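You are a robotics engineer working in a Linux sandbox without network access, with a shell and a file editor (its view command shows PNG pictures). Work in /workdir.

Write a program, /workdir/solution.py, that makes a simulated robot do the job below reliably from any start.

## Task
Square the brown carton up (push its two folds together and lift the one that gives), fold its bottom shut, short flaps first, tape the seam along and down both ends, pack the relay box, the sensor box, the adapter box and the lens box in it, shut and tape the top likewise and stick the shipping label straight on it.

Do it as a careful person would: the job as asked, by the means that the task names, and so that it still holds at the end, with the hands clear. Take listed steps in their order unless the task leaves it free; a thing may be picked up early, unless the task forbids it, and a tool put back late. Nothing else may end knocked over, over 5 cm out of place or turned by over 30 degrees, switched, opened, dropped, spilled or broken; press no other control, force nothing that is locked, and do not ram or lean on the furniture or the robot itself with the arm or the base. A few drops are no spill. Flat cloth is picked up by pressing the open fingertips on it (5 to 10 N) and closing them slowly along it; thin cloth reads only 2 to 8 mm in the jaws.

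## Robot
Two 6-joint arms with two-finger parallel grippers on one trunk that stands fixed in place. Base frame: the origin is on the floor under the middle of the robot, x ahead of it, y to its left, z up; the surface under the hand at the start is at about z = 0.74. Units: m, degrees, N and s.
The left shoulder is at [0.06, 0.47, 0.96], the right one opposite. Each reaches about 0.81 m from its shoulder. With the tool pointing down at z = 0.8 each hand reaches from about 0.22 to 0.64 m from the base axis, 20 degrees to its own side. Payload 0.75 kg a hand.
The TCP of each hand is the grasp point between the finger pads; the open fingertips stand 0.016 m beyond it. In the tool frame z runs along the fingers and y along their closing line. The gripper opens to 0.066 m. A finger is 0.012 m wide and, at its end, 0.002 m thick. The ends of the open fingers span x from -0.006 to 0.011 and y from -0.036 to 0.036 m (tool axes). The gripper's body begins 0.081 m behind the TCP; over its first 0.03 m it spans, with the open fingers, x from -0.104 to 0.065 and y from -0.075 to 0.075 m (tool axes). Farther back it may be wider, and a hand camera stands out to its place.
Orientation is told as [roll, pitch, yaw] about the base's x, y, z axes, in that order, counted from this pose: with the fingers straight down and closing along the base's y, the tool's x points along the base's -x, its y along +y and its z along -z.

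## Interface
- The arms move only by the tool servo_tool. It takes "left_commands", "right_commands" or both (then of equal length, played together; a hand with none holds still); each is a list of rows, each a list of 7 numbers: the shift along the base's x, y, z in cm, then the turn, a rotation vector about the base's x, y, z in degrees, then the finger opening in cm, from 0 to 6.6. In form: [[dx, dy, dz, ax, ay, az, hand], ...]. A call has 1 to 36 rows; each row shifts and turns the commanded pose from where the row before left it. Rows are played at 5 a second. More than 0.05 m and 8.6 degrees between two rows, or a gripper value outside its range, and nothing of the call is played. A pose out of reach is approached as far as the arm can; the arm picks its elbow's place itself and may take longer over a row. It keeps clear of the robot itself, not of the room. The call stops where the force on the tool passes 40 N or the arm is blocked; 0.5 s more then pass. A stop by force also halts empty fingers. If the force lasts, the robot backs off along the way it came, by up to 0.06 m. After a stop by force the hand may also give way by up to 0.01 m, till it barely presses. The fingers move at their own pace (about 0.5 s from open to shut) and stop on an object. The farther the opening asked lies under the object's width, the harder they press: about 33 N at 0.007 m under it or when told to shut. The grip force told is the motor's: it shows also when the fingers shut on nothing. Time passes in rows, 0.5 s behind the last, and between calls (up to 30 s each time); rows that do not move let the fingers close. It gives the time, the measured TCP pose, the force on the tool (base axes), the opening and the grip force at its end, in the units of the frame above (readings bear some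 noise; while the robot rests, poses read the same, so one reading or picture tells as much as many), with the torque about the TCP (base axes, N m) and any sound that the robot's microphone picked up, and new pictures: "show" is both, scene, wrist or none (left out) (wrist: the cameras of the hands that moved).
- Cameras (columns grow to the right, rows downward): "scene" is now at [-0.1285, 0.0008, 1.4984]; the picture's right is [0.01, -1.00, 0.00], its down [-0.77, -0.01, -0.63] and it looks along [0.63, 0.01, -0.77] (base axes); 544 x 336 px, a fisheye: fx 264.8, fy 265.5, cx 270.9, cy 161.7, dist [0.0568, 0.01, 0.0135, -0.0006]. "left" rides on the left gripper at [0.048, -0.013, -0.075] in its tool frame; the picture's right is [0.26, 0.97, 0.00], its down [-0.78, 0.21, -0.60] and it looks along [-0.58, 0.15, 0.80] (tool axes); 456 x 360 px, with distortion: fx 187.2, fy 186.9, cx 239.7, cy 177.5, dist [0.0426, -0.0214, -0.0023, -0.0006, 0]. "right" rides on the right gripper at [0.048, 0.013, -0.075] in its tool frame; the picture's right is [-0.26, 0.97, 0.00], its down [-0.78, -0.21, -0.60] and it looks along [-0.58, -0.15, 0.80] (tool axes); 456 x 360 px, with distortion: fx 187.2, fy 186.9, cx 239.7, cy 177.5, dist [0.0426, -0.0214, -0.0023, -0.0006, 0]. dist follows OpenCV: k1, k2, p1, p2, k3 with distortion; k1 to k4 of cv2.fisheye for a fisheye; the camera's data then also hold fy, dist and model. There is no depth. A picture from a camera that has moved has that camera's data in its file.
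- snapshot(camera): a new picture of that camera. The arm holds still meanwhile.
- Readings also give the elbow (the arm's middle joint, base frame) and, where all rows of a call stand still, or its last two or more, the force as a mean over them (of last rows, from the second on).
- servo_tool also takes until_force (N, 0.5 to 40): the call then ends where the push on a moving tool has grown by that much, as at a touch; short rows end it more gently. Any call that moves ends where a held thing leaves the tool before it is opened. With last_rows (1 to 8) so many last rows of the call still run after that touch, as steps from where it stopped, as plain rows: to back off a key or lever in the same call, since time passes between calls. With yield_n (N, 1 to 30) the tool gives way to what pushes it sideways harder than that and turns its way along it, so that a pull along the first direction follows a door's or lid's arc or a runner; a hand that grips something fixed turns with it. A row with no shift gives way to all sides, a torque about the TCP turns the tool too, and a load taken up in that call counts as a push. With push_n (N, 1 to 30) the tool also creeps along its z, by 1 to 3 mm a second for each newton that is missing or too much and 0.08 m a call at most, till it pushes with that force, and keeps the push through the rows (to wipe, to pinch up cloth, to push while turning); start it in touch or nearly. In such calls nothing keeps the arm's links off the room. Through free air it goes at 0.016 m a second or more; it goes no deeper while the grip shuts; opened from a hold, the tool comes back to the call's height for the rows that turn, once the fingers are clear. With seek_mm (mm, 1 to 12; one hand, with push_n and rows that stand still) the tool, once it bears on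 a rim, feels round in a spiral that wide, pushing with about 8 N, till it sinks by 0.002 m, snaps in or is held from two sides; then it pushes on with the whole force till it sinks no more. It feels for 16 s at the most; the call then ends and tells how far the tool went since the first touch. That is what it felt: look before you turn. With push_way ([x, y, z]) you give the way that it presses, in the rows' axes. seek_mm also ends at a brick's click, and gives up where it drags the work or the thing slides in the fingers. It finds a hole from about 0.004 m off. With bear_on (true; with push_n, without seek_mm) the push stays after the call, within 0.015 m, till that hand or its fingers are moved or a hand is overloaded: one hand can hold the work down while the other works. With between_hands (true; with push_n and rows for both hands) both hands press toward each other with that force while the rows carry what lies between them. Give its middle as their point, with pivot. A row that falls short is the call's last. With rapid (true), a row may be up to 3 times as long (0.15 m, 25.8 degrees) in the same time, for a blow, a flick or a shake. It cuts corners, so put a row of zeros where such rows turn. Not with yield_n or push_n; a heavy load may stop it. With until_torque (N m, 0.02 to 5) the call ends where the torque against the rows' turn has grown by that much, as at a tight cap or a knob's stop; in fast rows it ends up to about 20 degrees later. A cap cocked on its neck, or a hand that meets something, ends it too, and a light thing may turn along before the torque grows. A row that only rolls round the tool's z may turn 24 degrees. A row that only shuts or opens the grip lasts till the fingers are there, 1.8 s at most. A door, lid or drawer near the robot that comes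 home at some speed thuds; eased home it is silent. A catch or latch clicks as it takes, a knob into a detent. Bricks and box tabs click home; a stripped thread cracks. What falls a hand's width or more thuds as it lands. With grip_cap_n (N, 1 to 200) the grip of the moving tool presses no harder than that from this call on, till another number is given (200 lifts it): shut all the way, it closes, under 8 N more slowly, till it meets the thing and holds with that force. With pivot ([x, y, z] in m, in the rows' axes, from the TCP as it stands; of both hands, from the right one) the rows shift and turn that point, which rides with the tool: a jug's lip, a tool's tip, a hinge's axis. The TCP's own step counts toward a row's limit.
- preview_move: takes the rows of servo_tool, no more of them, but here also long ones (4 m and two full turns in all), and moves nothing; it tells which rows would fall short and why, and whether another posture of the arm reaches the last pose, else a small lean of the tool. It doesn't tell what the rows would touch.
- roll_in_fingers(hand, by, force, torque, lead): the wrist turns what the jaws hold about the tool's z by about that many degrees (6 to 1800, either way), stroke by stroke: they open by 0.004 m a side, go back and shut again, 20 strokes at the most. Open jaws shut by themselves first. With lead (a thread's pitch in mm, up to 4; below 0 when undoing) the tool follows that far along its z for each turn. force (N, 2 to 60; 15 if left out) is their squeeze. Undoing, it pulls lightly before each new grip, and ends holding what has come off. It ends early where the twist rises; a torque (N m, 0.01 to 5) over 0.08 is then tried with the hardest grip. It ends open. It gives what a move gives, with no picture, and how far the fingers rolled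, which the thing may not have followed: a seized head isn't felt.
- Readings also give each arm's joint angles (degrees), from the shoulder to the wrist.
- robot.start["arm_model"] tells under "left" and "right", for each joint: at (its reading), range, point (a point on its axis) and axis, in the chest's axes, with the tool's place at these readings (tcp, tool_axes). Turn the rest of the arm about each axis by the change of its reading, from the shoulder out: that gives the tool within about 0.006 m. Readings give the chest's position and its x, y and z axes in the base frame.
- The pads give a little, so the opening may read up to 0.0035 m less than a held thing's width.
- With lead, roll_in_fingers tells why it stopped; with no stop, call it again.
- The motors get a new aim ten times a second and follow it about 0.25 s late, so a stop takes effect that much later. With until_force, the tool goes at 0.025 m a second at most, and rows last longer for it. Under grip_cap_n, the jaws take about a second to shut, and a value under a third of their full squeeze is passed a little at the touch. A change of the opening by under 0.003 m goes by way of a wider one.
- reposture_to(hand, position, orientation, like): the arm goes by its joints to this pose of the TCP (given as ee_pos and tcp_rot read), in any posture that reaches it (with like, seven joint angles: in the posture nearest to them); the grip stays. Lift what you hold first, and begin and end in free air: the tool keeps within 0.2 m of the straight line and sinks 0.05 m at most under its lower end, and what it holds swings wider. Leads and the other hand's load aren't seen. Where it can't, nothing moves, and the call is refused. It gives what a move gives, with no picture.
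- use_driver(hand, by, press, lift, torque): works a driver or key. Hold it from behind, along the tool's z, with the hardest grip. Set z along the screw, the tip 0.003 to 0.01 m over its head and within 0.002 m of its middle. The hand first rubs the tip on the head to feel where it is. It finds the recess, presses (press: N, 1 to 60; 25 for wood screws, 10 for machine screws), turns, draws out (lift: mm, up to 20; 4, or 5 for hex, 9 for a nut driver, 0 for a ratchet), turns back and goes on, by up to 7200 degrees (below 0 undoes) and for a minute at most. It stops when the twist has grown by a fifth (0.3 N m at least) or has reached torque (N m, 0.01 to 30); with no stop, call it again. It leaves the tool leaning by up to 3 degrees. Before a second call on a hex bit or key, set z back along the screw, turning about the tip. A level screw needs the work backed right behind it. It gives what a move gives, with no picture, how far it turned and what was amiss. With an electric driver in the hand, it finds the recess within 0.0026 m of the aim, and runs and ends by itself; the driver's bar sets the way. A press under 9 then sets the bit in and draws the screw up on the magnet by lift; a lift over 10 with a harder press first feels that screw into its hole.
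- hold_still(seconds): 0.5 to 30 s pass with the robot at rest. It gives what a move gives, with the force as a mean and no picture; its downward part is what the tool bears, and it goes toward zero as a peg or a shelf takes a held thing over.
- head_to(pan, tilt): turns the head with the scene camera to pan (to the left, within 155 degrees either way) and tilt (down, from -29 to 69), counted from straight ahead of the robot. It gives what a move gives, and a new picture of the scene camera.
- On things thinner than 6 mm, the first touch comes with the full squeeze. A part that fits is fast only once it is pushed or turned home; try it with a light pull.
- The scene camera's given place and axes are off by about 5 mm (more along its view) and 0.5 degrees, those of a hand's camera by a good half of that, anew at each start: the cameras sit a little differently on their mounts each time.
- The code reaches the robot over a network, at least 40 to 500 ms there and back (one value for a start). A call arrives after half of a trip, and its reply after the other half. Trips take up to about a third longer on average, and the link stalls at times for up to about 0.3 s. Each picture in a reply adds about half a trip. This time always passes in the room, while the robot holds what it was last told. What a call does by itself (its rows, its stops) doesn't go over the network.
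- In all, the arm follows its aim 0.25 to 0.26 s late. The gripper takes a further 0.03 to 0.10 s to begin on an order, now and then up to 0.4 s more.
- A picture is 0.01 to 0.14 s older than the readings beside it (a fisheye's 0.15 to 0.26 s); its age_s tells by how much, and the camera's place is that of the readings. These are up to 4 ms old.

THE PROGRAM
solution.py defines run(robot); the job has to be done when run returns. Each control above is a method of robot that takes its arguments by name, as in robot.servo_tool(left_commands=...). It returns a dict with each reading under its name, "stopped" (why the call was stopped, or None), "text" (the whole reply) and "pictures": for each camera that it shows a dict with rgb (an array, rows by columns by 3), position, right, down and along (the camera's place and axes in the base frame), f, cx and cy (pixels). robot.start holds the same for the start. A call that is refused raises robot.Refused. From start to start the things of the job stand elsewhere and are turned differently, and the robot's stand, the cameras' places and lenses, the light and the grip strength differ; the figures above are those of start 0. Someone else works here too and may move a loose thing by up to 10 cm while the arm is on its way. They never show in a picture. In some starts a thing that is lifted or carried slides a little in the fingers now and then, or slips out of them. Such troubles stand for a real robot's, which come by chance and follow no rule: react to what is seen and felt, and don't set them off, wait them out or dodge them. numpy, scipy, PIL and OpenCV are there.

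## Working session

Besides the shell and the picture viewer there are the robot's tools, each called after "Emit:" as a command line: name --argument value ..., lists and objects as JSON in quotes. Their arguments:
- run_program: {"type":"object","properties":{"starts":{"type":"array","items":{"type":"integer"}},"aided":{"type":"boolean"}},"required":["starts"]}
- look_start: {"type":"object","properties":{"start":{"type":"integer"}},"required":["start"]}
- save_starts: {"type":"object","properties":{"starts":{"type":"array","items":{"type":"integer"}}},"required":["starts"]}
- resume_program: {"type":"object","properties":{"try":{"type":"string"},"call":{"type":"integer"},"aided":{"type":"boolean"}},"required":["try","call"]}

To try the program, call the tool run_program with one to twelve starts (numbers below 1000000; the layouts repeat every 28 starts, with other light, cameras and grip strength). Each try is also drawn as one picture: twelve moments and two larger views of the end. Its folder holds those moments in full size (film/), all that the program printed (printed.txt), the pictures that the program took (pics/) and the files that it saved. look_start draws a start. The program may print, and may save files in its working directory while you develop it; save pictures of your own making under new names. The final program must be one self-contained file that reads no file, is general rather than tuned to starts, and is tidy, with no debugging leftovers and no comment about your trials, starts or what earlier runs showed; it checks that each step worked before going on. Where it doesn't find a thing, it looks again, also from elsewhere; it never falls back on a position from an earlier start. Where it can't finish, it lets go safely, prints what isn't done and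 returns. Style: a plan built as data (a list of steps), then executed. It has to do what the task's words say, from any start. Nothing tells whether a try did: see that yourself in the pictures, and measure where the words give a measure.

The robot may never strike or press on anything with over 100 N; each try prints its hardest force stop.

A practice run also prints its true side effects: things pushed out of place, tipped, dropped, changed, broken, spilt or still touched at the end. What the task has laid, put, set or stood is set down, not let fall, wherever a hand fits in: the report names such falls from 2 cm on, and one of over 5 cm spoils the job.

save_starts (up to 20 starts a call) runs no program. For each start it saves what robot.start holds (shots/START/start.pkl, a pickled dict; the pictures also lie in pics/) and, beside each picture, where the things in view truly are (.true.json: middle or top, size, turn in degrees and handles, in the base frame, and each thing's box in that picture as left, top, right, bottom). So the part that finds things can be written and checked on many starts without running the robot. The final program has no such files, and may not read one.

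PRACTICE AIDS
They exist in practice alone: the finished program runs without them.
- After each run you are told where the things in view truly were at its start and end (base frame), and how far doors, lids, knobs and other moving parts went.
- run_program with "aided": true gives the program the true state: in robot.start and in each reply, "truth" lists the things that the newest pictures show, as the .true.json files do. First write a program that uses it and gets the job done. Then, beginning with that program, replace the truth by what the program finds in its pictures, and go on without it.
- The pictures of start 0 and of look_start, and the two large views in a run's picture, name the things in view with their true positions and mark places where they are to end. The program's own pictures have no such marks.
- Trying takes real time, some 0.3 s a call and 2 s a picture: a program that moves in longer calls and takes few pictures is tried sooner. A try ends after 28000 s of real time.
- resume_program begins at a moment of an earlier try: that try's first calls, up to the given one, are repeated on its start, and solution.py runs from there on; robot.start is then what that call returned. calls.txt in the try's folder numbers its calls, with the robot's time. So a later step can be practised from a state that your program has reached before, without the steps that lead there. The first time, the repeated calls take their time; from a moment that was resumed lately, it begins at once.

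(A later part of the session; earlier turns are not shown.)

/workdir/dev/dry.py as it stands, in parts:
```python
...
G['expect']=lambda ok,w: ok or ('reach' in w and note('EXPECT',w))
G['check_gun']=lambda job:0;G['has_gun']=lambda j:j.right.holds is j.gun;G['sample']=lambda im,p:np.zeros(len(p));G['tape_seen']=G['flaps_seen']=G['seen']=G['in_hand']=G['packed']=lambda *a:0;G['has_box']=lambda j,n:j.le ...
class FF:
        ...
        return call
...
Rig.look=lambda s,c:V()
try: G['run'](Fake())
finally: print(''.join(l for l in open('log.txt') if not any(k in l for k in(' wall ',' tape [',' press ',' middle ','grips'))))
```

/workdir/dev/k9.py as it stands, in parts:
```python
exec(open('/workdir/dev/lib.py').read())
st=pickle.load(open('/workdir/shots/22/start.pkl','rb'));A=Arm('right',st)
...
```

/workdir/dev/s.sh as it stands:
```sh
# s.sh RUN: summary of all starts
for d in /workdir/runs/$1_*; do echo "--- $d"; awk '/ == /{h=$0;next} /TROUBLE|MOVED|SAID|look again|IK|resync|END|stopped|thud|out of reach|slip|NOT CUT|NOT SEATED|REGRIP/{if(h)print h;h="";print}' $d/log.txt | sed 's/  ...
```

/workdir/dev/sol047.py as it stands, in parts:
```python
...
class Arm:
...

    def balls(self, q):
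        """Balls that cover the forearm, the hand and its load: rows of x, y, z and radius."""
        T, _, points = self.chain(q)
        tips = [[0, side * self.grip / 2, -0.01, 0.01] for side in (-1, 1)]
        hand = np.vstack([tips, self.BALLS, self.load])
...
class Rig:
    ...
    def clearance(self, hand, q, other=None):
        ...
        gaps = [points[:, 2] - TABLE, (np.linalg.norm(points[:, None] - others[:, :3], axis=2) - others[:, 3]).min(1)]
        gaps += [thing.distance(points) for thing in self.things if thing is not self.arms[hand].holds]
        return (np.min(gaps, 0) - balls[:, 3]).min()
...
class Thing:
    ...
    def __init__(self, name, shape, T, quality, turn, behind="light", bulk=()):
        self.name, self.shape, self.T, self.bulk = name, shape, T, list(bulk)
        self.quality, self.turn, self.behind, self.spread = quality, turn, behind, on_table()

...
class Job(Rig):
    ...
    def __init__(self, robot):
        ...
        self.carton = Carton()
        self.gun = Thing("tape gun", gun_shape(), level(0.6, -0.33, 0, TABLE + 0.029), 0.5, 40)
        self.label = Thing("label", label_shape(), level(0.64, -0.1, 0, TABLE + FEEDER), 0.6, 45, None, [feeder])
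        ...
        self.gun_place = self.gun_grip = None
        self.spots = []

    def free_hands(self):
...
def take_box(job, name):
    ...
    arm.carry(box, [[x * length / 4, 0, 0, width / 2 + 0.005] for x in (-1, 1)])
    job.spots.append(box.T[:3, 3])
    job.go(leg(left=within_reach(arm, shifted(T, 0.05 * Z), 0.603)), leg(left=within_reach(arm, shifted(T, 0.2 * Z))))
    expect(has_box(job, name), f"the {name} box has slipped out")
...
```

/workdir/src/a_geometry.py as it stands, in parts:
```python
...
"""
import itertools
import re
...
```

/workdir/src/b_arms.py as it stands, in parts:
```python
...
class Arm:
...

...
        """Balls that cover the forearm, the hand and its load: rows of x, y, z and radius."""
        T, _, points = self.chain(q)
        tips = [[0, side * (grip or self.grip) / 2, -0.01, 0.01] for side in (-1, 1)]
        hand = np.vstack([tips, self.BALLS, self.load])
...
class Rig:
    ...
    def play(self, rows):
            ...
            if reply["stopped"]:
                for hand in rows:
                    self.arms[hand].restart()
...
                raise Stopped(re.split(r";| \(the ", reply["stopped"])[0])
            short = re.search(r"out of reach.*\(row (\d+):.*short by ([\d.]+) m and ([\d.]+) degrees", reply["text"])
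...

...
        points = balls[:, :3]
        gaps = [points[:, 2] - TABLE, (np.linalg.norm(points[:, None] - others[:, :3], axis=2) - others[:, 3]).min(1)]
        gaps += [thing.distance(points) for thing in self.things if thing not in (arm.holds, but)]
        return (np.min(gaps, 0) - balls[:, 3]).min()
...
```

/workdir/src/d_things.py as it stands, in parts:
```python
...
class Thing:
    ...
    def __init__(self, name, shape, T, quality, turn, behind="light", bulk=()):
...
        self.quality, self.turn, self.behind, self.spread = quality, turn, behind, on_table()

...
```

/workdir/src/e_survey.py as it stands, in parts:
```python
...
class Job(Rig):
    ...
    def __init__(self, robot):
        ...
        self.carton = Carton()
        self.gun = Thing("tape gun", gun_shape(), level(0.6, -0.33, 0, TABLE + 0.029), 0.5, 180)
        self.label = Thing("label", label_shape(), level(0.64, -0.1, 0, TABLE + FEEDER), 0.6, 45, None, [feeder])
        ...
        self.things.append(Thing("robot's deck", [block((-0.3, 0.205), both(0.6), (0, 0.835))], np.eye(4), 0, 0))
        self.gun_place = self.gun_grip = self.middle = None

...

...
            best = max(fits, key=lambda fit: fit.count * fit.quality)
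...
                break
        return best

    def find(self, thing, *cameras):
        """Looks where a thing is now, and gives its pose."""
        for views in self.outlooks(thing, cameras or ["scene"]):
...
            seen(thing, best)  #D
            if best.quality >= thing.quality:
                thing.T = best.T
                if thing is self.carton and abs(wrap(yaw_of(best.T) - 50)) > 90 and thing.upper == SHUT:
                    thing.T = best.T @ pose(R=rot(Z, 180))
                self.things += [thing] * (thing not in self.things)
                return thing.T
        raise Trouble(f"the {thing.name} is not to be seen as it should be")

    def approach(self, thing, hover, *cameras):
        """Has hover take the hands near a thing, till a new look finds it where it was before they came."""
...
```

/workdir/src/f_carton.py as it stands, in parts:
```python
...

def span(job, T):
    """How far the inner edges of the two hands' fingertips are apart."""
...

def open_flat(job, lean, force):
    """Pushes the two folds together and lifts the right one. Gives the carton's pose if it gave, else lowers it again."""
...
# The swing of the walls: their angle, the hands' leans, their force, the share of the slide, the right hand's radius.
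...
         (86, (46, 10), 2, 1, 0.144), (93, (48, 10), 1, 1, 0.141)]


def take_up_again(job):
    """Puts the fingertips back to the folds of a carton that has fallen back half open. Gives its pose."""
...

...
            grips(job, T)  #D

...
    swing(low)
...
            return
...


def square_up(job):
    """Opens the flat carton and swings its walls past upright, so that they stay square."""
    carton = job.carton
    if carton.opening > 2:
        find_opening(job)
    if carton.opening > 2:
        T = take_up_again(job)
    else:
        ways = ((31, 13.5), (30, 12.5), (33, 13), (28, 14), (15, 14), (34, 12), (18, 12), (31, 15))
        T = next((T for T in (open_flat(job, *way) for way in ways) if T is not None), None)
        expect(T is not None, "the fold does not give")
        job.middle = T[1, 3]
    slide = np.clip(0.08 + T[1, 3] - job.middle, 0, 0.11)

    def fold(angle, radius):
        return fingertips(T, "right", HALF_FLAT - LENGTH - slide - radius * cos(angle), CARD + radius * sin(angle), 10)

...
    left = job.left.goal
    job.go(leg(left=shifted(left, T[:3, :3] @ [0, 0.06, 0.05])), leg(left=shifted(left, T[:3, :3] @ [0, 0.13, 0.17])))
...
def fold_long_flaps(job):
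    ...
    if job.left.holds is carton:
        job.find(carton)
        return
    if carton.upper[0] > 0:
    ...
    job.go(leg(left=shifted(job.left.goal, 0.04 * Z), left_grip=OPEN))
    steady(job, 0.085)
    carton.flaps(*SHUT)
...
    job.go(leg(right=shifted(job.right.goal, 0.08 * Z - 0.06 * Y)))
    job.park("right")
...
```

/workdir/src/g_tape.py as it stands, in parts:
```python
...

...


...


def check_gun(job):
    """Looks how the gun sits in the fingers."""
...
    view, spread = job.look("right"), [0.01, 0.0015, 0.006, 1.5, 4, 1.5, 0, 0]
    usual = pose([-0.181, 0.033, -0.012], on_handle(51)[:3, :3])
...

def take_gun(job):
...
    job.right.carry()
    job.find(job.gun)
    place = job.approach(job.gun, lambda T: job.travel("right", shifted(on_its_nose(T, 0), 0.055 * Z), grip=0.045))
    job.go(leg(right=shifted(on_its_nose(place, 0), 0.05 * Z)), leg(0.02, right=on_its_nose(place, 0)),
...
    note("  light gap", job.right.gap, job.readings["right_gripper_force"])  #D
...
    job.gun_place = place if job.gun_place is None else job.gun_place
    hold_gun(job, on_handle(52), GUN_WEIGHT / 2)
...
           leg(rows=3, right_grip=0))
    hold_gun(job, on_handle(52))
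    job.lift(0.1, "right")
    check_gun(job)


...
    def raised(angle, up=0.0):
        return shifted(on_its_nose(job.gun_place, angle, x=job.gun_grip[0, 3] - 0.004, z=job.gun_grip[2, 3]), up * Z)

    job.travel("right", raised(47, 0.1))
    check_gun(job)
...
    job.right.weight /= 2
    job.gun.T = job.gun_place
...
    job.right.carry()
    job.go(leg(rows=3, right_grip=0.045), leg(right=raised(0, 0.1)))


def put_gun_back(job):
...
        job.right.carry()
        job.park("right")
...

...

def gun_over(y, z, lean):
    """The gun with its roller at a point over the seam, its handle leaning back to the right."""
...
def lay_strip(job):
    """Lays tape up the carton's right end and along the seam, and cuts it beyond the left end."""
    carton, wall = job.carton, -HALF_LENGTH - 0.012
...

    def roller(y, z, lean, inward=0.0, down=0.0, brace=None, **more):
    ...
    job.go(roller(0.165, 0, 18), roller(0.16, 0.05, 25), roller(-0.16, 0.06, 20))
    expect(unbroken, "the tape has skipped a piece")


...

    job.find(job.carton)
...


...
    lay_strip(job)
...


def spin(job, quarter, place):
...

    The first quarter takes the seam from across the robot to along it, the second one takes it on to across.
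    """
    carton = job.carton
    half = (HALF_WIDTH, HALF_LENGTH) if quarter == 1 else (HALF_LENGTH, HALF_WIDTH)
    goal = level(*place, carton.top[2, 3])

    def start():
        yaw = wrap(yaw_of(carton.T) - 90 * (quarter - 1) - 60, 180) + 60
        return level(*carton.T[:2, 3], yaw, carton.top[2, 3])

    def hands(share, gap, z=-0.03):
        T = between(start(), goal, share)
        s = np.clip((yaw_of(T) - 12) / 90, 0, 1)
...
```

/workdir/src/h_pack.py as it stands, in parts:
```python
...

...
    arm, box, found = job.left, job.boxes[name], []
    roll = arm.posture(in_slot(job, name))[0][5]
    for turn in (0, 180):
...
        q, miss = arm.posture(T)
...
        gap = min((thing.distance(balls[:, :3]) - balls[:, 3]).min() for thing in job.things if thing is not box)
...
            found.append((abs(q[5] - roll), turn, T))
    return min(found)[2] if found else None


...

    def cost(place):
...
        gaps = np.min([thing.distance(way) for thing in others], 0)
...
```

```bash
cd /workdir && cat > /tmp/e1.py <<'E'
import sys;sys.path.insert(0,'/workdir/dev')
from ed import *
# ---- arms
sub('src/b_arms.py','''                for hand in rows:
                    self.arms[hand].restart()
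                raise Stopped(f"a move was stopped ({reply['stopped'].split(' (the')[0]})")''','''                for hand in rows:
                    self.arms[hand].restart()
                    if f"({hand} hand): the held thing left" in reply["stopped"]:
                        self.arms[hand].carry()
                raise Stopped(re.split(r";| \\(the ", reply["stopped"])[0])''')
# ---- finding
sub('src/d_things.py','''        self.name, self.shape, self.T, self.bulk = name, shape, T, list(bulk)
''','''        self.name, self.shape, self.T, self.area, self.bulk = name, shape, T, T[:3, 3], list(bulk)
''')
cut('src/e_survey.py','    def find(self, thing','    def approach','''    def best_fit(self, thing, views):
        """Looks for a thing where it was, then around there, then all over its part of the table."""
        fits, centre = [], pose(thing.area, thing.T[:3, :3])
        for T, shift, turn in ((thing.T, 0.015, 6), (thing.T, 0.13, thing.turn), (centre, 0.22, thing.turn)):
            guesses = [locate(view, thing.shape, T, shift, turn, thing.spread, thing.behind).T for view in views]
            fits += [Fit(views, thing.shape, T, thing.spread, 3 * len(views), thing.behind) for T in guesses]
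            best = max(fits, key=lambda fit: fit.count * fit.quality)
            if best.quality > (0.85 if shift < 0.1 else thing.quality + 0.15) and thing in self.things:
                break
        return best

    def find(self, thing, *cameras):
        """Looks where a thing is now, and gives its pose."""
        for views in self.outlooks(thing, cameras or ["scene"]):
            best = self.best_fit(thing, views)
            seen(thing, best)  #D
            if best.quality >= thing.quality:
                thing.T = best.T
                if thing is self.carton and abs(wrap(yaw_of(best.T) - 50)) > 90 and thing.upper == SHUT:
                    thing.T = best.T @ pose(R=rot(Z, 180))
                self.things += [thing] * (thing not in self.things)
                return thing.T
        raise Trouble(f"the {thing.name} is not to be seen as it should be")

''')
sub('src/e_survey.py','TABLE + 0.029), 0.5, 40)','TABLE + 0.029), 0.5, 180)')
sub('src/e_survey.py','''        self.spots = []
''','')
# ---- swing
cut('src/f_carton.py','SWING = [','def take_up_again','''SWING = [(31, (14, 20), 8, 0, 0.148), (40, (18, 20), 6, 0.1, 0.149), (50, (24, 18), 4, 0.4, 0.15),
         (60, (30, 15), 3, 0.7, 0.151), (70, (37, 12), 3, 1, 0.151), (80, (44, 10), 2, 1, 0.149),
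         (86, (46, 10), 2, 1, 0.144), (93, (48, 10), 1, 1, 0.141)]


''')
cut('src/f_carton.py','def square_up','    left = job.left.goal','''def swing_upright(job, T, slide):
    """Raises the walls between both hands, till the right fingertips bear down in the notch of the upper fold."""
    def swing(entries, higher=0.0):
        for angle, leans, force, share, radius in entries:
            job.insist(at_folds(T, angle, leans, force, slid=share * slide, radius=radius + higher * (angle < 83)))
            grips(job, T)  #D

    low = [entry for entry in SWING[:3] if entry[0] > job.carton.opening]
    job.carton.opening = 90
    swing(low)
    for higher in (0, 0.0015, 0.003):
        swing(SWING[3:], higher)
        if at(inv(T) @ job.right.now, [-0.0085, 0, 0])[2] > WIDTH:
            return
        note("NOT SEATED")  #D
        swing(SWING[-2:2:-1])
    swing(SWING[2::-1])
    raise Trouble("the fingers slip off the upper fold")


def square_up(job):
    """Opens the flat carton and swings its walls past upright, so that they stay square."""
    carton = job.carton
    if carton.opening > 2:
        find_opening(job)
    if carton.opening > 2:
        T = take_up_again(job)
    else:
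        ways = ((31, 13.5), (30, 12.5), (33, 13), (28, 14), (15, 14), (34, 12), (18, 12), (31, 15))
        T = next((T for T in (open_flat(job, *way) for way in ways) if T is not None), None)
        expect(T is not None, "the fold does not give")
        job.middle = T[1, 3]
    slide = np.clip(0.08 + T[1, 3] - job.middle, 0, 0.11)

    def fold(angle, radius):
        return fingertips(T, "right", HALF_FLAT - LENGTH - slide - radius * cos(angle), CARD + radius * sin(angle), 10)

    swing_upright(job, T, slide)
''')
sub('src/f_carton.py','''    steady(job, 0.085)
    carton.flaps(*SHUT)
''','''    steady(job, 0.085)
    carton.flaps(*SHUT)
    note("  steady", np.round(apart(job.left.now, job.left.goal), 4))  #D
''')
sub('src/f_carton.py','''    flaps_seen(job)  #D
''','')
# ---- gun
cut('src/g_tape.py','def check_gun','    view, spread','''def has_gun(job):
    return job.right.holds is job.gun and 0.017 < job.right.gap < 0.028


def grip_pitch(job):
    return np.degrees(np.arctan2(job.gun_grip[0, 2], job.gun_grip[0, 0]))


def check_gun(job):
    """Looks how the gun sits in the fingers."""
    expect(has_gun(job), "the tape gun is not in the fingers")
''')
cut('src/g_tape.py','def take_gun','def gun_over','''def take_gun(job):
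    """Grips the handle lightly and raises the gun on its nose, till the handle's end bears on the gripper."""
    job.right.carry()
    job.find(job.gun)
    place = job.approach(job.gun, lambda T: job.travel("right", shifted(on_its_nose(T, 0), 0.055 * Z), grip=0.045))
    job.go(leg(right=shifted(on_its_nose(place, 0), 0.05 * Z)), leg(0.02, right=on_its_nose(place, 0)),
           leg(rows=4, right_grip=0.019))
    note("  light gap", job.right.gap, job.readings["right_gripper_force"])  #D
    expect(0.02 < job.right.gap < 0.028, "the tape gun's handle was missed")
    job.gun_place = place if job.gun_place is None else job.gun_place
    hold_gun(job, on_handle(52), GUN_WEIGHT / 2)
    job.go(*[leg(0.02, right=on_its_nose(place, 45 * s, 5 + 50 * s)) for s in np.linspace(0, 1, 8)[1:]],
           leg(rows=3, right_grip=0))
    hold_gun(job, on_handle(52))
    job.lift(0.1, "right")
    check_gun(job)


def lay_gun_down(job):
    """Sets the gun's nose down where it came from and lowers the handle."""
    def raised(angle, up=0.0):
        return shifted(on_its_nose(job.gun_place, angle, x=job.gun_grip[0, 3] - 0.004, z=job.gun_grip[2, 3]), up * Z)

    job.travel("right", raised(47, 0.1))
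    check_gun(job)
    steepest = np.clip(grip_pitch(job) - 4, 10, 48)
    job.go(leg(right=raised(steepest, 0.02)), leg(0.006, right=raised(steepest)))
    job.right.weight /= 2
    job.gun.T = job.gun_place
    job.go(*[leg(right=raised(angle)) for angle in np.linspace(steepest, 0, 8)[1:]])
    job.right.carry()
    job.go(leg(rows=3, right_grip=0.045), leg(right=raised(0, 0.1)))


def put_gun_back(job):
    def in_place():
        job.right.carry()
        job.park("right")
        middle = pose([-0.14, 0.05, 0])
        return near(job.find(job.gun) @ middle, job.gun_place @ middle, 0.03, 18)

    if not has_gun(job):
        if in_place():
            return
        take_gun(job)
    lay_gun_down(job)
    expect(in_place(), "the tape gun does not lie in its place")


def ready_gun(job):
    """Has the gun sit well in the right hand, by a new grip if need be."""
    def sits_well():
        return grip_pitch(job) > 43 and -0.2 < job.gun_grip[0, 3] and job.gun_grip[2, 3] < -0.002

    for _ in range(3):
        if not has_gun(job):
            take_gun(job)
        if sits_well():
            return
        note("REGRIP")  #D
        lay_gun_down(job)
    raise Trouble("the tape gun does not sit in the fingers as it should")


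''')
sub('src/g_tape.py','''    carton, wall = job.carton, -HALF_LENGTH - 0.012
    take_gun(job)
''','''    carton, wall = job.carton, -HALF_LENGTH - 0.012
    ready_gun(job)
''')
cut('src/g_tape.py','''    job.find(carton)
    tape_seen''',None,'''    expect(unbroken, "the tape has skipped a piece")


def check_tape(job):
    """Looks at the seam and at the right end, where the tape is of a stronger brown than the card beside it."""
    def taped(view, points):
        on, beside = ([np.mean([sample(view.saturation, view.project(at(top, points + x * X))) for x in xs], 0)
                       for xs in ((-0.01, 0, 0.01), (-0.05, -0.042, 0.042, 0.05))])
        note("  tape", (100 * (on - np.median(beside))).round().astype(int).tolist(), round(float(np.median(beside)), 2))  #D
        return np.all(on > np.median(beside) + 0.06)

    job.find(job.carton)
    top = job.carton.top
    expect(taped(job.look("scene"), np.linspace(-0.095 * Y, 0.095 * Y, 15)), "the tape leaves a part of the seam bare")
    end = -HALF_LENGTH * Y
    job.travel("right", eye_pose("right", at(top, end + [-0.02, -0.15, 0.09]), at(top, end - 0.04 * Z), 0), grip=OPEN)
    expect(taped(job.look("right"), end - np.linspace(0.008 * Z, 0.036 * Z, 5)), "the tape does not run down the end")


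def tape_seam(job):
    lay_strip(job)
    expect(attempt(job, put_gun_back), "the tape gun cannot be put back")
    check_tape(job)


def spin(job, quarter, place):
    """Turns the carton a quarter round to the left, with the fingertips at two opposite corners.

    The first quarter takes the seam from across the robot to along it, the second one takes it on to across.
    """
    carton = job.carton
    half = (HALF_WIDTH, HALF_LENGTH) if quarter == 1 else (HALF_LENGTH, HALF_WIDTH)
    goal = level(*place, carton.top[2, 3])

    def start():
        yaw = wrap(yaw_of(carton.T) - 90 * (quarter - 1) - 60, 180) + 60
        return level(*carton.T[:2, 3], yaw, carton.top[2, 3])

    def hands(share, gap, z=-0.03):
        T = between(start(), goal, share)
        s = np.clip((yaw_of(T) - 12) / 90, 0, 1)
        leans = {"left": rot(X, 25 * s - 35) @ rot(Y, 8 + 17 * s), "right": rot(X, 25 * s - 25) @ rot(Y, 12 + 18 * s)}
        return {hand: T @ pose(R=rot(Z, 90 - 90 * side)) @ pose([half[0] + gap, half[1] - 0.028, z], leans[hand])
                @ pose([0.0085, 0, 0], axes(-Z, x=X)) for hand, side in SIDE.items()}

    def hover(_):
        for hand in HANDS:
            job.travel(hand, hands(0, 0.02, 0.05)[hand], grip=0)

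    job.find(carton)
    job.approach(carton, hover)
    steps = int(max(20, yaw_of(goal) - yaw_of(start())) / 5)
    job.go(leg(**hands(0, 0.02)), leg(0.008, **hands(0, 0.003)))
    job.insist(*[leg(**hands(share, 0)) for share in np.linspace(0, 1, steps + 1)[1:]])
    job.go(leg(0.01, **hands(1, 0.02)), leg(**hands(1, 0.02, 0.05)))
    carton.T = level(*place[:2], place[2] - 3 - 90 * (quarter - 1))
    job.park(*HANDS)
    job.find(carton)
    expect(near(start(), goal, 0.03, 12), "the carton did not turn")


''')
# ---- packing
cut('src/h_pack.py','def grasp_for','def bring_in_reach','''def grasp_for(job, name, place=None):
    """The pose in which to take a box up where it stands, or at a place; none if it is out of reach or hemmed in."""
    arm, box, found = job.left, job.boxes[name], []
    roll = arm.posture(in_slot(job, name))[0][5]
    for turn in (0, 180):
        T = (box.T if place is None else place) @ pose(R=rot(Z, turn)) @ on_box(name)
        q, miss = arm.posture(T)
        balls = arm.balls(q, OPEN)
        gap = min((thing.distance(balls[:, :3]) - balls[:, 3]).min() for thing in job.things if thing is not box)
        if miss < 0.001 and abs(q[5]) < 168 and arm.stretch(T) < 0.595 and gap > (0.002 if place is None else 0.012):
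            found.append((abs(q[5] - roll), turn, T))
    return min(found)[2] if found else None


def free_place(job, name):
    """A place from which a box can be taken up, near the robot and with a free way to it."""
    box = job.boxes[name]
    others, yaw = [thing for thing in job.things if thing is not box], yaw_of(box.T) - wrap(yaw_of(box.T), 180)

    def cost(place):
        way = np.linspace(box.T[:3, 3], place[:3, 3], 12) + 0.02 * Z
        gaps = np.min([thing.distance(way) for thing in others], 0)
        tight = np.maximum(0, np.minimum(0.055, gaps[0]) - gaps).max() + max(0, 0.075 - gaps[-1])
        return 20 * tight + place[0, 3] + abs(place[1, 3] - 0.195)

    places = [level(x, y, yaw) for x in np.arange(0.34, 0.55, 0.02) for y in np.arange(0.13, 0.22, 0.02)]
    place = next((T for T in sorted(places, key=cost) if grasp_for(job, name, T) is not None), None)
    expect(place is not None, f"there is no free place for the {name} box")
    return place


def draw_near(job, name):
    """Draws a box that cannot be taken up where it stands, under the fingertips, to a place that is free and near."""
    arm, box, goal = job.left, job.boxes[name], free_place(job, name)

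    def touch(T, way, up):
        roll, lean = way
        top = at(T, [0, 0, BOXES[name][2] + up])
        return within_reach(arm, pose(top, rot(X, -lean) @ T[:3, :3] @ rot(Z, roll) @ DOWN))

    def room(way):
        found = [arm.posture(touch(T, way, 0.02)) for T in (box.T, goal)]
        if any(miss > 0.002 for _, miss in found) or abs(found[0][0][5] - found[1][0][5]) > 150:
            return -1
        return min(job.clearance("left", q, box) for q, _ in found) - 0.0003 * way[1]

    def best_way():
        return max(itertools.product((0, 90, 180, 270), (0, 20, 40)), key=room)

    def hover(T):
        way = best_way()
        job.travel("left", touch(T, way, 0.08), grip=0.028)
        job.go(leg(left=touch(T, way, 0.035)))

    arm.grip = 0.028
    start = job.approach(box, hover, "scene", "left")
    way, goal = best_way(), free_place(job, name)
    note("  draw", show(start), show(goal), way, round(room(way), 3))  #D
    job.go(leg(left=touch(start, way, 0.015)), leg(rows=3, left=touch(start, way, 0.002), left_push=-3.5 * Z),
           *[leg(0.015, left=touch(between(start, goal, s), way, 0.002), left_push=-3.5 * Z)
             for s in np.linspace(0, 1, 9)[1:]],
           leg(rows=2, left=touch(goal, way, 0.004)), leg(left=touch(goal, way, 0.08)))
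    box.T = goal
    job.find(box, "scene", "left")


''')
sub('src/h_pack.py','''    job.spots.append(box.T[:3, 3])
''','')
sub('src/b_arms.py','''    def balls(self, q):''','''    def balls(self, q, grip=None):''')
sub('src/b_arms.py','''[0, side * self.grip / 2, -0.01, 0.01]''','''[0, side * (grip or self.grip) / 2, -0.01, 0.01]''')
cut('src/b_arms.py','    def clearance','        points = balls','''    def clearance(self, hand, q, but=None):
        """How far an arm at q is from the table, the things on it but one, and the other arm."""
        arm, partner = (self.left, self.right) if hand == "left" else (self.right, self.left)
        balls, others = arm.balls(q), partner.balls(partner.aim)
''')
sub('src/b_arms.py','if thing is not self.arms[hand].holds]','if thing not in (arm.holds, but)]')
# ---- plan
cut('src/k_plan.py','    ("tape the bottom seam from one end"','    ("turn the carton upright"','''    ("tape the bottom seam from one end", tape_seam),
    ("turn the carton a quarter round", spin, 1, (0.36, -0.01, 102)),
    ("turn it another quarter", spin, 2, (0.375, -0.045, 106)),
    ("tape the bottom seam from the other end", tape_seam),
''')
cut('src/k_plan.py','    ("tape the top seam from one end"','    ("make room','''    ("tape the top seam from one end", tape_seam),
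    ("turn the carton a quarter round", spin, 1, (0.36, -0.01, 104)),
    ("turn it another quarter", spin, 2, (0.375, -0.045, 110)),
    ("tape the top seam from the other end", tape_seam),
''')
sub('dev/dry.py',"G['check_gun']=lambda job:0;","G['check_gun']=lambda job:0;G['has_gun']=lambda j:j.right.holds is j.gun;G['sample']=lambda im,p:np.zeros(len(p));")
sub('dev/dry.py',"class V: share=lambda *a:0","class V: share=lambda *a:0;saturation=0;project=lambda s,p:p")
sub('dev/dry.py',"' wall ',","' wall ',' tape [',")
sub('dev/s.sh','NOT CUT','NOT CUT|NOT SEATED|REGRIP')
E
python3 /tmp/e1.py && sh dev/make.sh && time python3 dev/dry.py 22 2>&1 | cut -c1-130 | tail -70; cat /tmp/o3.txt | tail -3
```

```text
Failed: square the carton up
real	0m13.683s
user	0m3.548s
sys	0m0.512s
```

```bash
cd /workdir && cat > /tmp/e2.py <<'E'
import sys;sys.path.insert(0,'/workdir/dev')
from ed import *
sub('src/f_carton.py','''        if at(inv(T) @ job.right.now, [-0.0085, 0, 0])[2] > WIDTH:
''','''        if inner_edge(job.right, T)[2] > WIDTH:
''')
cut('src/f_carton.py','def span(job','def open_flat','''def inner_edge(arm, T):
    """Where the inner edge of a hand's fingertips is, from T."""
    return at(inv(T) @ arm.now, [-0.0085, 0, 0])


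def span(job, T):
    return inner_edge(job.left, T)[1] - inner_edge(job.right, T)[1]


''')
sub('dev/dry.py',"G['check_gun']=lambda job:0;","G['check_gun']=lambda job:0;G['inner_edge']=lambda a,T:[0,0,1];")
sub('dev/dry.py',"finally: print(","finally: sys.stdout.write(")
E
python3 /tmp/e2.py && sh dev/make.sh && time python3 dev/dry.py 22 2>&1 | cut -c1-130 | tail -70; cat /tmp/o3.txt | tail -3; ls /tmp/views_*
```

```text
/workdir/solution.py:354: UserWarning: Gimbal lock detected. Setting third angle to zero since it is not possible to uniquely dete
  reply = self.take(self.robot.servo_tool(**commands))
The carton is packed, taped and labelled.
#0 == calibrate the arms and cameras t=0 18:44:10
#4 route left 0 -15 0.006 [0.068 0.028]
#20 == find the things t=81 18:44:12
#20 == square the carton up t=81 18:44:12
#33   93: 
#37   lean 0
#37 == stand it bottom up t=125 18:44:14
#38 route right 0 -15 0.007 [0.042 0.029]
#42 == fold the short bottom flaps t=140 18:44:14
#42 route left 0 -15 0.003 [0.047 0.023]
#43 route right 0 -15 0.003 [0.047 0.023]
#47 == fold the long bottom flaps t=160 18:44:14
#47 route left 8 -15 0.011 [0.043 0.059]
#57   steady [0.     0.0048]
#59 == tape the bottom seam from one end t=198 18:44:15
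#61   light gap 0.019 0.0
#80 == turn the carton a quarter round t=265 18:44:16
#81 route right 0 -15 0.006 [0.077 0.044]
#87 == turn it another quarter t=284 18:44:17
#94 == tape the bottom seam from the other end t=305 18:44:17
#96   light gap 0.019 0.0
#117 == turn the carton upright t=376 18:44:18
#123 == spread the long top flaps t=401 18:44:19
#129 == pack the relay box t=421 18:44:20
#133 route left 8 0 0.004 [0.063 0.026]
#136 == pack the sensor box t=440 18:44:20
#136 route left 0 -30 0.012 [0.054 0.043]
#140 route left 8 0 0.007 [0.09  0.029]
#143 == draw the lens box near t=462 18:44:21
#143 route left 0 -15 0.002 [0.05  0.072]
#145   draw (595.0 210.0 740.0 y-5.0) (340.0 190.0 740.0 y0.0) (0, 20) 0.054
#146 == pack the adapter box t=475 18:44:22
#146 route left 0 -15 0.031 [0.061 0.053]
#148   draw (605.0 80.0 740.0 y-86.0) (460.0 210.0 740.0 y0.0) (0, 20) 0.043
#153 route left 8 0 0.003 [0.055 0.025]
#156 == pack the lens box t=504 18:44:23
#156 route left 0 -30 0.007 [0.047 0.032]
#163 == fold the short top flaps t=523 18:44:24
#163 route left 0 -30 0.003 [0.065 0.023]
#168 == fold the long top flaps t=544 18:44:24
#178   steady [0.     0.0086]
#180 == tape the top seam from one end t=586 18:44:25
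#182   light gap 0.019 0.0
#201 == turn the carton a quarter round t=653 18:44:26
#202 route right 0 -15 0.008 [0.06  0.044]
#208 == turn it another quarter t=672 18:44:27
#215 == tape the top seam from the other end t=693 18:44:27
#217   light gap 0.019 0.0
#220 route right 8 0 0.036 [0.073 0.058]
#238 == make room for the label t=764 18:44:29
#241 == take the label t=775 18:44:29
#243 == stick the label on t=783 18:44:30
#246 label (313.1 54.8 896.0 y107.0) 1 twist 0.0 None None
#252 label on (-0.0 0.0 0.0 y0.0) 1
#252 == clear the hands t=814 18:44:30
#253 END t=816 18:44:31
real	0m22.037s
user	0m7.151s
sys	0m0.436s
ls: cannot access '/tmp/views_*': No such file or directory
```

```bash
cd /workdir && cat > dev/k10.py <<'E'
exec(open('/workdir/dev/lib.py').read())
st=pickle.load(open('/workdir/shots/22/start.pkl','rb'));A={h:Arm(h,st) for h in HANDS}
for a in A.values(): a.grip=0
for ztop in (.8425,.917):
 for quarter,S,Gl in ((1,(.36,-.02,15),(.36,-.01,102)),(2,(.365,-.01,10),(.375,-.045,110))):
  half=(HALF_WIDTH,HALF_LENGTH) if quarter==1 else (HALF_LENGTH,HALF_WIDTH);q={}
  for share in (0,.25,.5,.75,1):
    T=between(level(*S,ztop),level(*Gl,ztop),share);s=np.clip((yaw_of(T)-12)/90,0,1);gap=0;z=-.03
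    leans = {"left": rot(X, 25 * s - 35) @ rot(Y, 8 + 17 * s), "right": rot(X, 25 * s - 25) @ rot(Y, 12 + 18 * s)}
    H={hand: T @ pose(R=rot(Z, 90 - 90 * side)) @ pose([half[0] + gap, half[1] - 0.028, z], leans[hand])@ pose([0.0085, 0, 0], axes(-Z, x=X)) for hand, side in SIDE.items()}
    for h in HANDS: q[h]=(A[h].ik(H[h],q[h]) if h in q else A[h].posture(H[h]))[0]
    b,o=A['left'].balls(q['left']),A['right'].balls(q['right'])
    d=(np.linalg.norm(b[:,None,:3]-o[:,:3],axis=2)-b[:,3,None]-o[:,3]).min()
    print(quarter,share,round(d,3),q['left'].round(),q['right'].round(),[round(A[h].stretch(H[h]),2) for h in HANDS],'minx',round((b[:,0]-b[:,3])[:8].min(),2),round((o[:,0]-o[:,3])[:8].min(),2))
E
python3 dev/k10.py; cat /tmp/o3.txt | tail -3; ls /tmp/views_*
```

```text
1 0 0.222 [  36.   34.   95.   48.   39. -166.] [ 50.  16. 124.  37.  20.   4.] [np.float64(0.45), np.float64(0.34)] minx 0.31 0.22
1 0.25 0.211 [  42.   26.  108.   42.   27. -140.] [ 43.  20. 116.  33.  29. -19.] [np.float64(0.4), np.float64(0.37)] minx 0.27 0.27
1 0.5 0.203 [  49.   21.  116.   29.   20. -101.] [ 38.  25. 106.  32.  36. -42.] [np.float64(0.37), np.float64(0.41)] minx 0.23 0.31
1 0.75 0.191 [ 57.  19. 118.  10.  17. -54.] [ 36.  33.  93.  32.  44. -65.] [np.float64(0.36), np.float64(0.46)] minx 0.19 0.35
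1 1 0.18 [ 65.  20. 116. -12.  17.  -4.] [ 35.  42.  77.  35.  54. -86.] [np.float64(0.37), np.float64(0.51)] minx 0.16 0.39
2 0 0.213 [  34.   43.   78.   43.   48. -164.] [ 60.  17. 122.  24.  15.  30.] [np.float64(0.51), np.float64(0.34)] minx 0.36 0.18
2 0.25 0.202 [  38.   32.   96.   38.   34. -139.] [ 48.  17. 121.  34.  25. -13.] [np.float64(0.45), np.float64(0.34)] minx 0.32 0.23
2 0.5 0.192 [  44.   25.  107.   28.   25. -102.] [ 38.  20. 115.  35.  33. -47.] [np.float64(0.41), np.float64(0.37)] minx 0.28 0.28
2 0.75 0.188 [ 53.  22. 113.  12.  20. -55.] [ 31.  28. 103.  37.  43. -79.] [np.float64(0.38), np.float64(0.42)] minx 0.23 0.34
2 1 0.19 [ 65.  23. 111. -19.  21.   9.] [  28.   40.   81.   35.   60. -100.] [np.float64(0.39), np.float64(0.5)] minx 0.18 0.41
1 0 0.222 [  37.   26.   92.   39.   47. -155.] [ 50.   6. 120.  23.  32.  20.] [np.float64(0.46), np.float64(0.35)] minx 0.31 0.22
1 0.25 0.211 [  42.   17.  105.   31.   37. -126.] [ 43.  11. 112.  24.  40.  -7.] [np.float64(0.42), np.float64(0.38)] minx 0.27 0.27
1 0.5 0.203 [ 49.  12. 112.  18.  32. -89.] [ 38.  17. 102.  25.  47. -33.] [np.float64(0.39), np.float64(0.42)] minx 0.23 0.31
1 0.75 0.191 [ 57.  10. 114.   6.  30. -50.] [ 36.  26.  89.  28.  53. -58.] [np.float64(0.38), np.float64(0.47)] minx 0.19 0.35
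1 1 0.18 [ 65.  11. 113.  -7.  30. -10.] [ 35.  36.  73.  31.  63. -80.] [np.float64(0.38), np.float64(0.52)] minx 0.16 0.39
2 0 0.213 [  34.   36.   75.   38.   56. -156.] [ 60.   7. 118.  13.  29.  42.] [np.float64(0.52), np.float64(0.36)] minx 0.36 0.18
2 0.25 0.202 [  38.   25.   93.   30.   43. -129.] [ 48.   7. 117.  23.  37.  -0.] [np.float64(0.46), np.float64(0.36)] minx 0.32 0.23
2 0.5 0.192 [ 44.  17. 103.  20.  36. -93.] [ 38.  11. 111.  27.  44. -37.] [np.float64(0.42), np.float64(0.39)] minx 0.28 0.28
2 0.75 0.188 [ 53.  13. 109.   8.  32. -50.] [ 31.  20.  99.  31.  52. -70.] [np.float64(0.4), np.float64(0.44)] minx 0.23 0.34
2 1 0.19 [ 65.  15. 107. -13.  33.   1.] [ 28.  34.  77.  32.  68. -94.] [np.float64(0.4), np.float64(0.51)] minx 0.18 0.41ls: cannot access '/tmp/views_*': No such file or directory
```

```bash
cd /workdir && cat > /tmp/e3.py <<'E'
import sys;sys.path.insert(0,'/workdir/dev')
from ed import *
sub('src/g_tape.py','"right": rot(X, 25 * s - 25)','"right": rot(X, 30 * s - 32)')
sub('src/i_label.py','''def take_label(job):
    job.find(job.label)
''','''def take_label(job):
    job.right.carry()
    job.find(job.label)
''')
sub('src/i_label.py','''    job.right.carry(Thing("label", [], T, 0, 0))
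''','''    job.right.carry(job.label)
    left_behind = Fit([job.look("scene")], label_shape(), T, on_table(0.003, 2), 3, None)
    note("  left behind", round(left_behind.quality, 2), left_behind.count, job.right.gap)  #D
''')
sub('src/i_label.py','''    job.find(carton)
    job.approach(carton, hover)
    job.go(leg(right=held(0.072, 12)))
''','''    if job.right.holds is None:
        take_label(job)
    job.find(carton)
    job.approach(carton, hover)
    job.go(leg(right=held(0.072, 12)))
''')
sub('src/i_label.py','''    expect(fit.quality > 0.4, "the label is not in the fingers")
''','''    if fit.quality < 0.4:
        job.right.carry()
        raise Trouble("the label is not in the fingers")
''')
sub('src/i_label.py','''    job.park("left")
    job.find(carton)
    fit = locate(job.look("scene"), label_shape(), place(), 0.03, 15, behind="card")
    note("label on", show(inv(place()) @ fit.T), round(fit.quality, 2))  #D
    expect(fit.quality > 0.6 and abs(yaw_of(inv(place()) @ fit.T)) < 6, "the label does not lie straight on the carton")
''','''    job.things.remove(job.label)


def check_label(job):
    job.park("left")
    job.find(job.carton)
    place = job.carton.top @ LABEL_PLACE
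    fit = locate(job.look("scene"), label_shape(), place, 0.03, 15, behind="card")
    note("label on", show(inv(place) @ fit.T), round(fit.quality, 2))  #D
    expect(fit.quality > 0.6 and abs(yaw_of(inv(place) @ fit.T)) < 6, "the label does not lie straight on the carton")
''')
sub('src/i_label.py','''    job.things.remove(job.label)
''','')
sub('src/i_label.py','return carton.top @ level(-0.03, -0.02, 90, 0.002)','return carton.top @ LABEL_PLACE')
sub('src/i_label.py','def push_left','''LABEL_PLACE = level(-0.03, -0.02, 90, 0.002)


def push_left''')
sub('src/k_plan.py','''    ("clear the hands", finish),''','''    ("look at the label", check_label),
    ("clear the hands", finish),''')
cut('src/k_plan.py','def attempt',None,'''def attempt(job, step, *arguments):
    """Carries a step out, three times at the most, and tells whether it worked."""
    for _ in range(3):
        try:
            step(job, *arguments)
            return True
        except (Trouble, job.robot.Refused) as trouble:
            note("TROUBLE", trouble)  #D
            print(f"Trouble: {trouble}.")
        with contextlib.suppress(Trouble, job.robot.Refused):
            back_off(job)
    return False


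def let_go(job):
    """Sets down what the hands still hold and draws them clear."""
    if has_gun(job):
        lay_gun_down(job)
    for name in BOXES:
        if has_box(job, name):
            put_box_back(job, name)
    job.left.carry()
    back_off(job)


def run(robot):
    job = Job(robot)
    for number, (words, step, *arguments) in enumerate(PLAN):
        begin(words)  #D
        if not attempt(job, step, *arguments):
            attempt(job, let_go)
            print("Failed:", words); return  #D
            print("Not done: " + "; ".join(entry[0] for entry in PLAN[number:]) + ".")
            return
    print("The carton is packed, taped and labelled.")
''')
sub('src/a_geometry.py','import itertools','import contextlib\nimport itertools')
sub('src/h_pack.py','''    arm.carry(box, [[''','''    job.taken_at = T
    arm.carry(box, [[''')
sub('src/h_pack.py','def pack(job','''def put_box_back(job, name):
    arm, T = job.left, job.taken_at
    job.travel("left", within_reach(arm, shifted(T, 0.1 * Z)))
    job.go(leg(left=within_reach(arm, shifted(T, 0.03 * Z), 0.603)), leg(0.01, left=T), leg(rows=3, left_grip=OPEN))
    arm.carry()


def pack(job''')
sub('src/e_survey.py','self.gun_place = self.gun_grip = self.middle = None','self.gun_place = self.gun_grip = self.middle = self.taken_at = None')
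E
python3 /tmp/e3.py && sh dev/make.sh; sleep 100; cat /tmp/o3.txt | tail -3; ls /tmp/views_*; ps aux | grep replay | wc -l
```

```text
Traceback (most recent call last):
  File "<string>", line 11, in <lambda>
TypeError: can only concatenate str (not "function") to str
2ls: cannot access '/tmp/views_*': No such file or directory
```

```bash
cd /workdir && sed -i "s/'+run+'/'+sys.argv[2]+'/" /tmp/hook1.py && (for s in 3 9; do python3 dev/replay.py runs/048_start$s/solution.py 048_start$s 9999 308 /tmp/hook1.py >/tmp/o$s.txt 2>&1 & done; wait; for s in 16 10; do python3 dev/replay.py runs/048_start$s/solution.py 048_start$s 9999 218 /tmp/hook1.py >/tmp/o$s.txt 2>&1 & done; wait ); ls /tmp/views_*; cat > dev/t1.py <<'E'
exec(open('/workdir/dev/lib.py').read())
ims=[]
for f in sorted(glob.glob('/tmp/views_*.pkl')):
  for a,b,d,T in pickle.load(open(f,'rb')):
    v=View.__new__(View);v.__dict__=d
    if a in('end','tape'):
        P=np.linspace(-.095*Y,.095*Y,15) if a=='tape' else SIDE[b]*HALF_LENGTH*Y-np.linspace(.004*Z,.088*Z,15)
        on,be=[np.mean([sample(v.saturation,v.project(at(T,P+x*X))) for x in xs],0) for xs in((-.01,0,.01),(-.05,-.042,.042,.05))]
        print(f[-6:-4],a,b,(100*(on-np.median(be))).round().astype(int).tolist(),round(float(np.median(be)),2))
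    else:
        (row,y),(l,w,h,c)=SLOTS[b],BOXES[b];S=T@level(row*(.006+w/2),y,90,2*CARD)
        fit=locate(v,box_shape(b),S,.015,8,behind=None)
        pts=at(S,[(x*l/2,yy*w/2,h) for x in np.linspace(-1,1,15) for yy in np.linspace(-1,1,9)])
        print(f[-6:-4],a,b,round(v.share(c,pts),2),round(v.share('card',pts),2),show(inv(S)@fit.T),round(fit.quality,2))
    if (a=='end' and b=='right') or (a=='packed' and b=='lens'): ims.append(canvas(v,1))
mont(ims,'/workdir/view/a.png',3,.8)
E
python3 dev/t1.py
```

```text
/tmp/views_048_start10.pkl
/tmp/views_048_start16.pkl
/tmp/views_048_start3.pkl
/tmp/views_048_start9.pkl
10 tape  [35, 35, 34, 34, 34, 34, 33, 33, 33, 33, 32, 32, 32, 32, 31] 0.47
10 tape  [35, 35, 35, 35, 34, 34, 34, 34, 34, 34, 33, 33, 32, 32, 32] 0.46
10 end left [24, 23, 25, 21, 20, 21, 23, 22, 21, 17, 2, 0, 0, 3, -2] 0.6
10 end right [17, 13, 14, 15, 17, 17, 18, 15, 17, 16, -1, 0, 0, -3, -4] 0.65
10 packed relay 0.28 0.1 (5.0 0.4 0.0 y0.1) 0.93
10 packed sensor 0.41 0.48 (3.0 -1.8 0.0 y-0.9) 1.0
16 tape  [38, 38, 37, 37, 37, 37, 36, 36, 35, 34, 34, 34, 33, 32, 33] 0.44
16 tape  [38, 38, 38, 38, 37, 37, 37, 36, 36, 35, 35, 35, 35, 34, 33] 0.44
16 end left [26, 23, 21, 22, 19, 21, 20, 19, 19, 17, 1, 1, 1, 1, 0] 0.61
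16 end right [27, 21, 20, 22, 24, 23, 23, 22, 22, 21, 3, 0, -2, 0, -1] 0.62
16 packed relay 0.28 0.16 (4.4 2.3 0.0 y0.7) 0.93
16 packed sensor 0.38 0.54 (2.8 -3.7 0.0 y-0.3) 1.0
t3 tape  [37, 36, 36, 36, 35, 35, 36, 35, 34, 35, 34, 34, 33, 33, 33] 0.42
t3 tape  [37, 37, 36, 36, 35, 36, 36, 36, 35, 35, 34, 35, 34, 35, 34] 0.42
t3 end left [28, 20, 22, 22, 22, 21, 19, 22, 19, 17, 1, 1, -1, -1, -2] 0.6
t3 end right [30, 24, 24, 25, 25, 25, 25, 25, 23, 22, 1, 0, 0, -1, -1] 0.57
t3 packed relay 0.29 0.09 (3.0 0.2 0.0 y-0.6) 0.91
t3 packed sensor 0.38 0.57 (0.8 -5.4 0.0 y-0.1) 1.0
t3 packed adapter 0.4 0.07 (-4.3 -1.3 0.0 y-1.4) 0.98
t3 packed lens 0.41 0.09 (-4.6 -2.1 0.0 y0.1) 0.99
t3 tape  [34, 34, 33, 33, 33, 32, 32, 31, 32, 31, 30, 31, 30, 30, 30] 0.43
t9 tape  [33, 34, 35, 35, 35, 35, 35, 35, 35, 35, 35, 35, 35, 35, 35] 0.31
t9 tape  [35, 36, 36, 36, 37, 37, 37, 36, 37, 36, 36, 36, 36, 36, 36] 0.3
t9 end left [30, 21, 20, 23, 20, 18, 17, 15, 16, 16, 0, 0, 2, 2, 0] 0.62
t9 end right [9, 14, 16, 17, 18, 18, 19, 19, 17, 14, 1, 0, 1, -1, -2] 0.61
t9 packed relay 0.27 0.09 (3.5 -0.6 0.0 y0.6) 0.92
t9 packed sensor 0.39 0.54 (4.8 -4.4 0.0 y1.7) 1.0
t9 packed adapter 0.34 0.05 (5.0 -1.7 0.0 y-2.0) 0.9
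t9 packed lens 0.44 0.06 (-4.3 -0.3 0.0 y-0.4) 1.0
t9 tape  [34, 34, 34, 34, 34, 34, 33, 33, 33, 33, 33, 33, 33, 34, 34] 0.34
```

View /workdir/view/a.png

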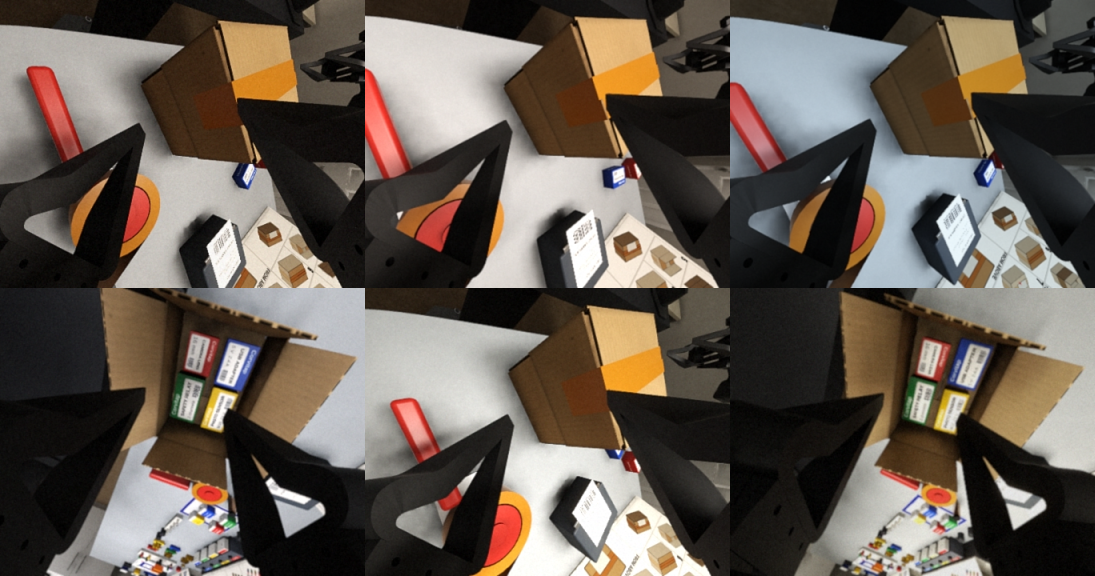

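```bash
cd /workdir && cat > /tmp/e4.py <<'E'
import sys;sys.path.insert(0,'/workdir/dev')
from ed import *
sub('src/g_tape.py','at(top, end + [-0.02, -0.15, 0.09]), at(top, end - 0.04 * Z), 0), grip=OPEN)','at(top, end + [-0.02, -0.15, 0.09]), at(top, end + [0.03, 0, -0.04]), 0), grip=OPEN)')
sub('src/g_tape.py','np.linspace(0.008 * Z, 0.036 * Z, 5)','np.linspace(0.01 * Z, 0.042 * Z, 5)')
sub('src/h_pack.py','job.taken_at = T','job.taken_at[name] = T')
sub('src/h_pack.py','job.left, job.taken_at','job.left, job.taken_at[name]')
sub('src/e_survey.py','self.gun_place = self.gun_grip = self.middle = self.taken_at = None','self.gun_place = self.gun_grip = self.middle = None\n        self.taken_at = {}')
cut('src/h_pack.py','def pack(job',None,'''def over_slot(job, name, up=0.2):
    """The pose of the left hand this far above a box's slot; the higher it is, the nearer to the carton's middle."""
    inward = np.interp(up, [0, 0.035, 0.1, 0.2], [0, 0.002, 0.008, 0.012]) * -SLOTS[name][0]
    limit = np.interp(up, [0.035, 0.1, 0.2], [0.65, 0.6, 0.59])
    return within_reach(job.left, shifted(in_slot(job, name), up * Z + inward * job.carton.T[:3, 0]), limit)


def is_packed(job, name):
    job.travel("left", over_slot(job, name))
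    floor = job.carton.T @ pose([0, 0, 2 * CARD])
    fit = locate(job.look("left"), job.boxes[name].shape, floor, 0.08, 90, behind=None)
    note("  packed", show(inv(floor) @ fit.T), round(fit.quality, 2), truth(name + " box", "centre"))  #D
    return fit.quality > 0.6


def set_box_down(job, name):
    def down(up, step=0.03):
        return leg(step, left=over_slot(job, name, up))

    job.find(job.carton)
    job.approach(job.carton, lambda _: job.travel("left", over_slot(job, name)))
    in_hand(job, name)  #D
    expect(has_box(job, name), f"the {name} box has slipped out")
    job.go(down(0.1), down(0.035), down(0.001, 0.008))
    expect(reached(job, 0.012, "left"), f"the {name} box does not go down in its slot")
    job.left.carry()
    job.go(leg(rows=3, left_grip=BOXES[name][1] + 0.006), down(0.035, 0.015), down(0.1), down(0.2))


def pack(job, name):
    """Takes a box up with the left hand and sets it down in its slot."""
    if has_box(job, name):
        set_box_down(job, name)
    elif name not in job.taken_at or not is_packed(job, name):
        take_box(job, name)
        set_box_down(job, name)
    expect(is_packed(job, name), f"the {name} box is not in the carton")
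    job.things.remove(job.boxes[name])


''')
sub('dev/dry.py',"G['check_gun']=lambda job:0;","G['check_gun']=lambda job:0;")
E
python3 /tmp/e4.py && sh dev/make.sh && python3 dev/dry.py 10 1 2>&1 | grep -v "route .* 0\.0[0-9]* \[" | cut -c1-130 | tail -50 | grep -v "=="
```

```text
The carton is packed, taped and labelled.
#34   93: 
#38   lean 0
#58   steady [0.     0.0045]
#62   light gap 0.019 0.0
#97   light gap 0.019 0.0
#138   packed (0.0 0.0 0.0 y0.0) 1 None
#146   packed (0.0 0.0 0.0 y0.0) 1 None
#148   draw (592.0 173.0 740.0 y24.0) (340.0 190.0 740.0 y0.0) (90, 0) 0.05
#151   draw (606.0 70.0 740.0 y-65.0) (460.0 190.0 740.0 y0.0) (0, 20) 0.043
#160   packed (0.0 0.0 0.0 y0.0) 1 None
#168   packed (-0.0 0.0 0.0 y0.0) 1 None
#183   steady [0.     0.0092]
#187   light gap 0.019 0.0
#222   light gap 0.019 0.0
#248   left behind 1 1 0
#251 label (335.1 68.6 896.0 y101.6) 1 twist 0.0 None None
#257 label on (0.0 0.0 0.0 y-0.0) 1
#258 END t=818 18:50:17
```

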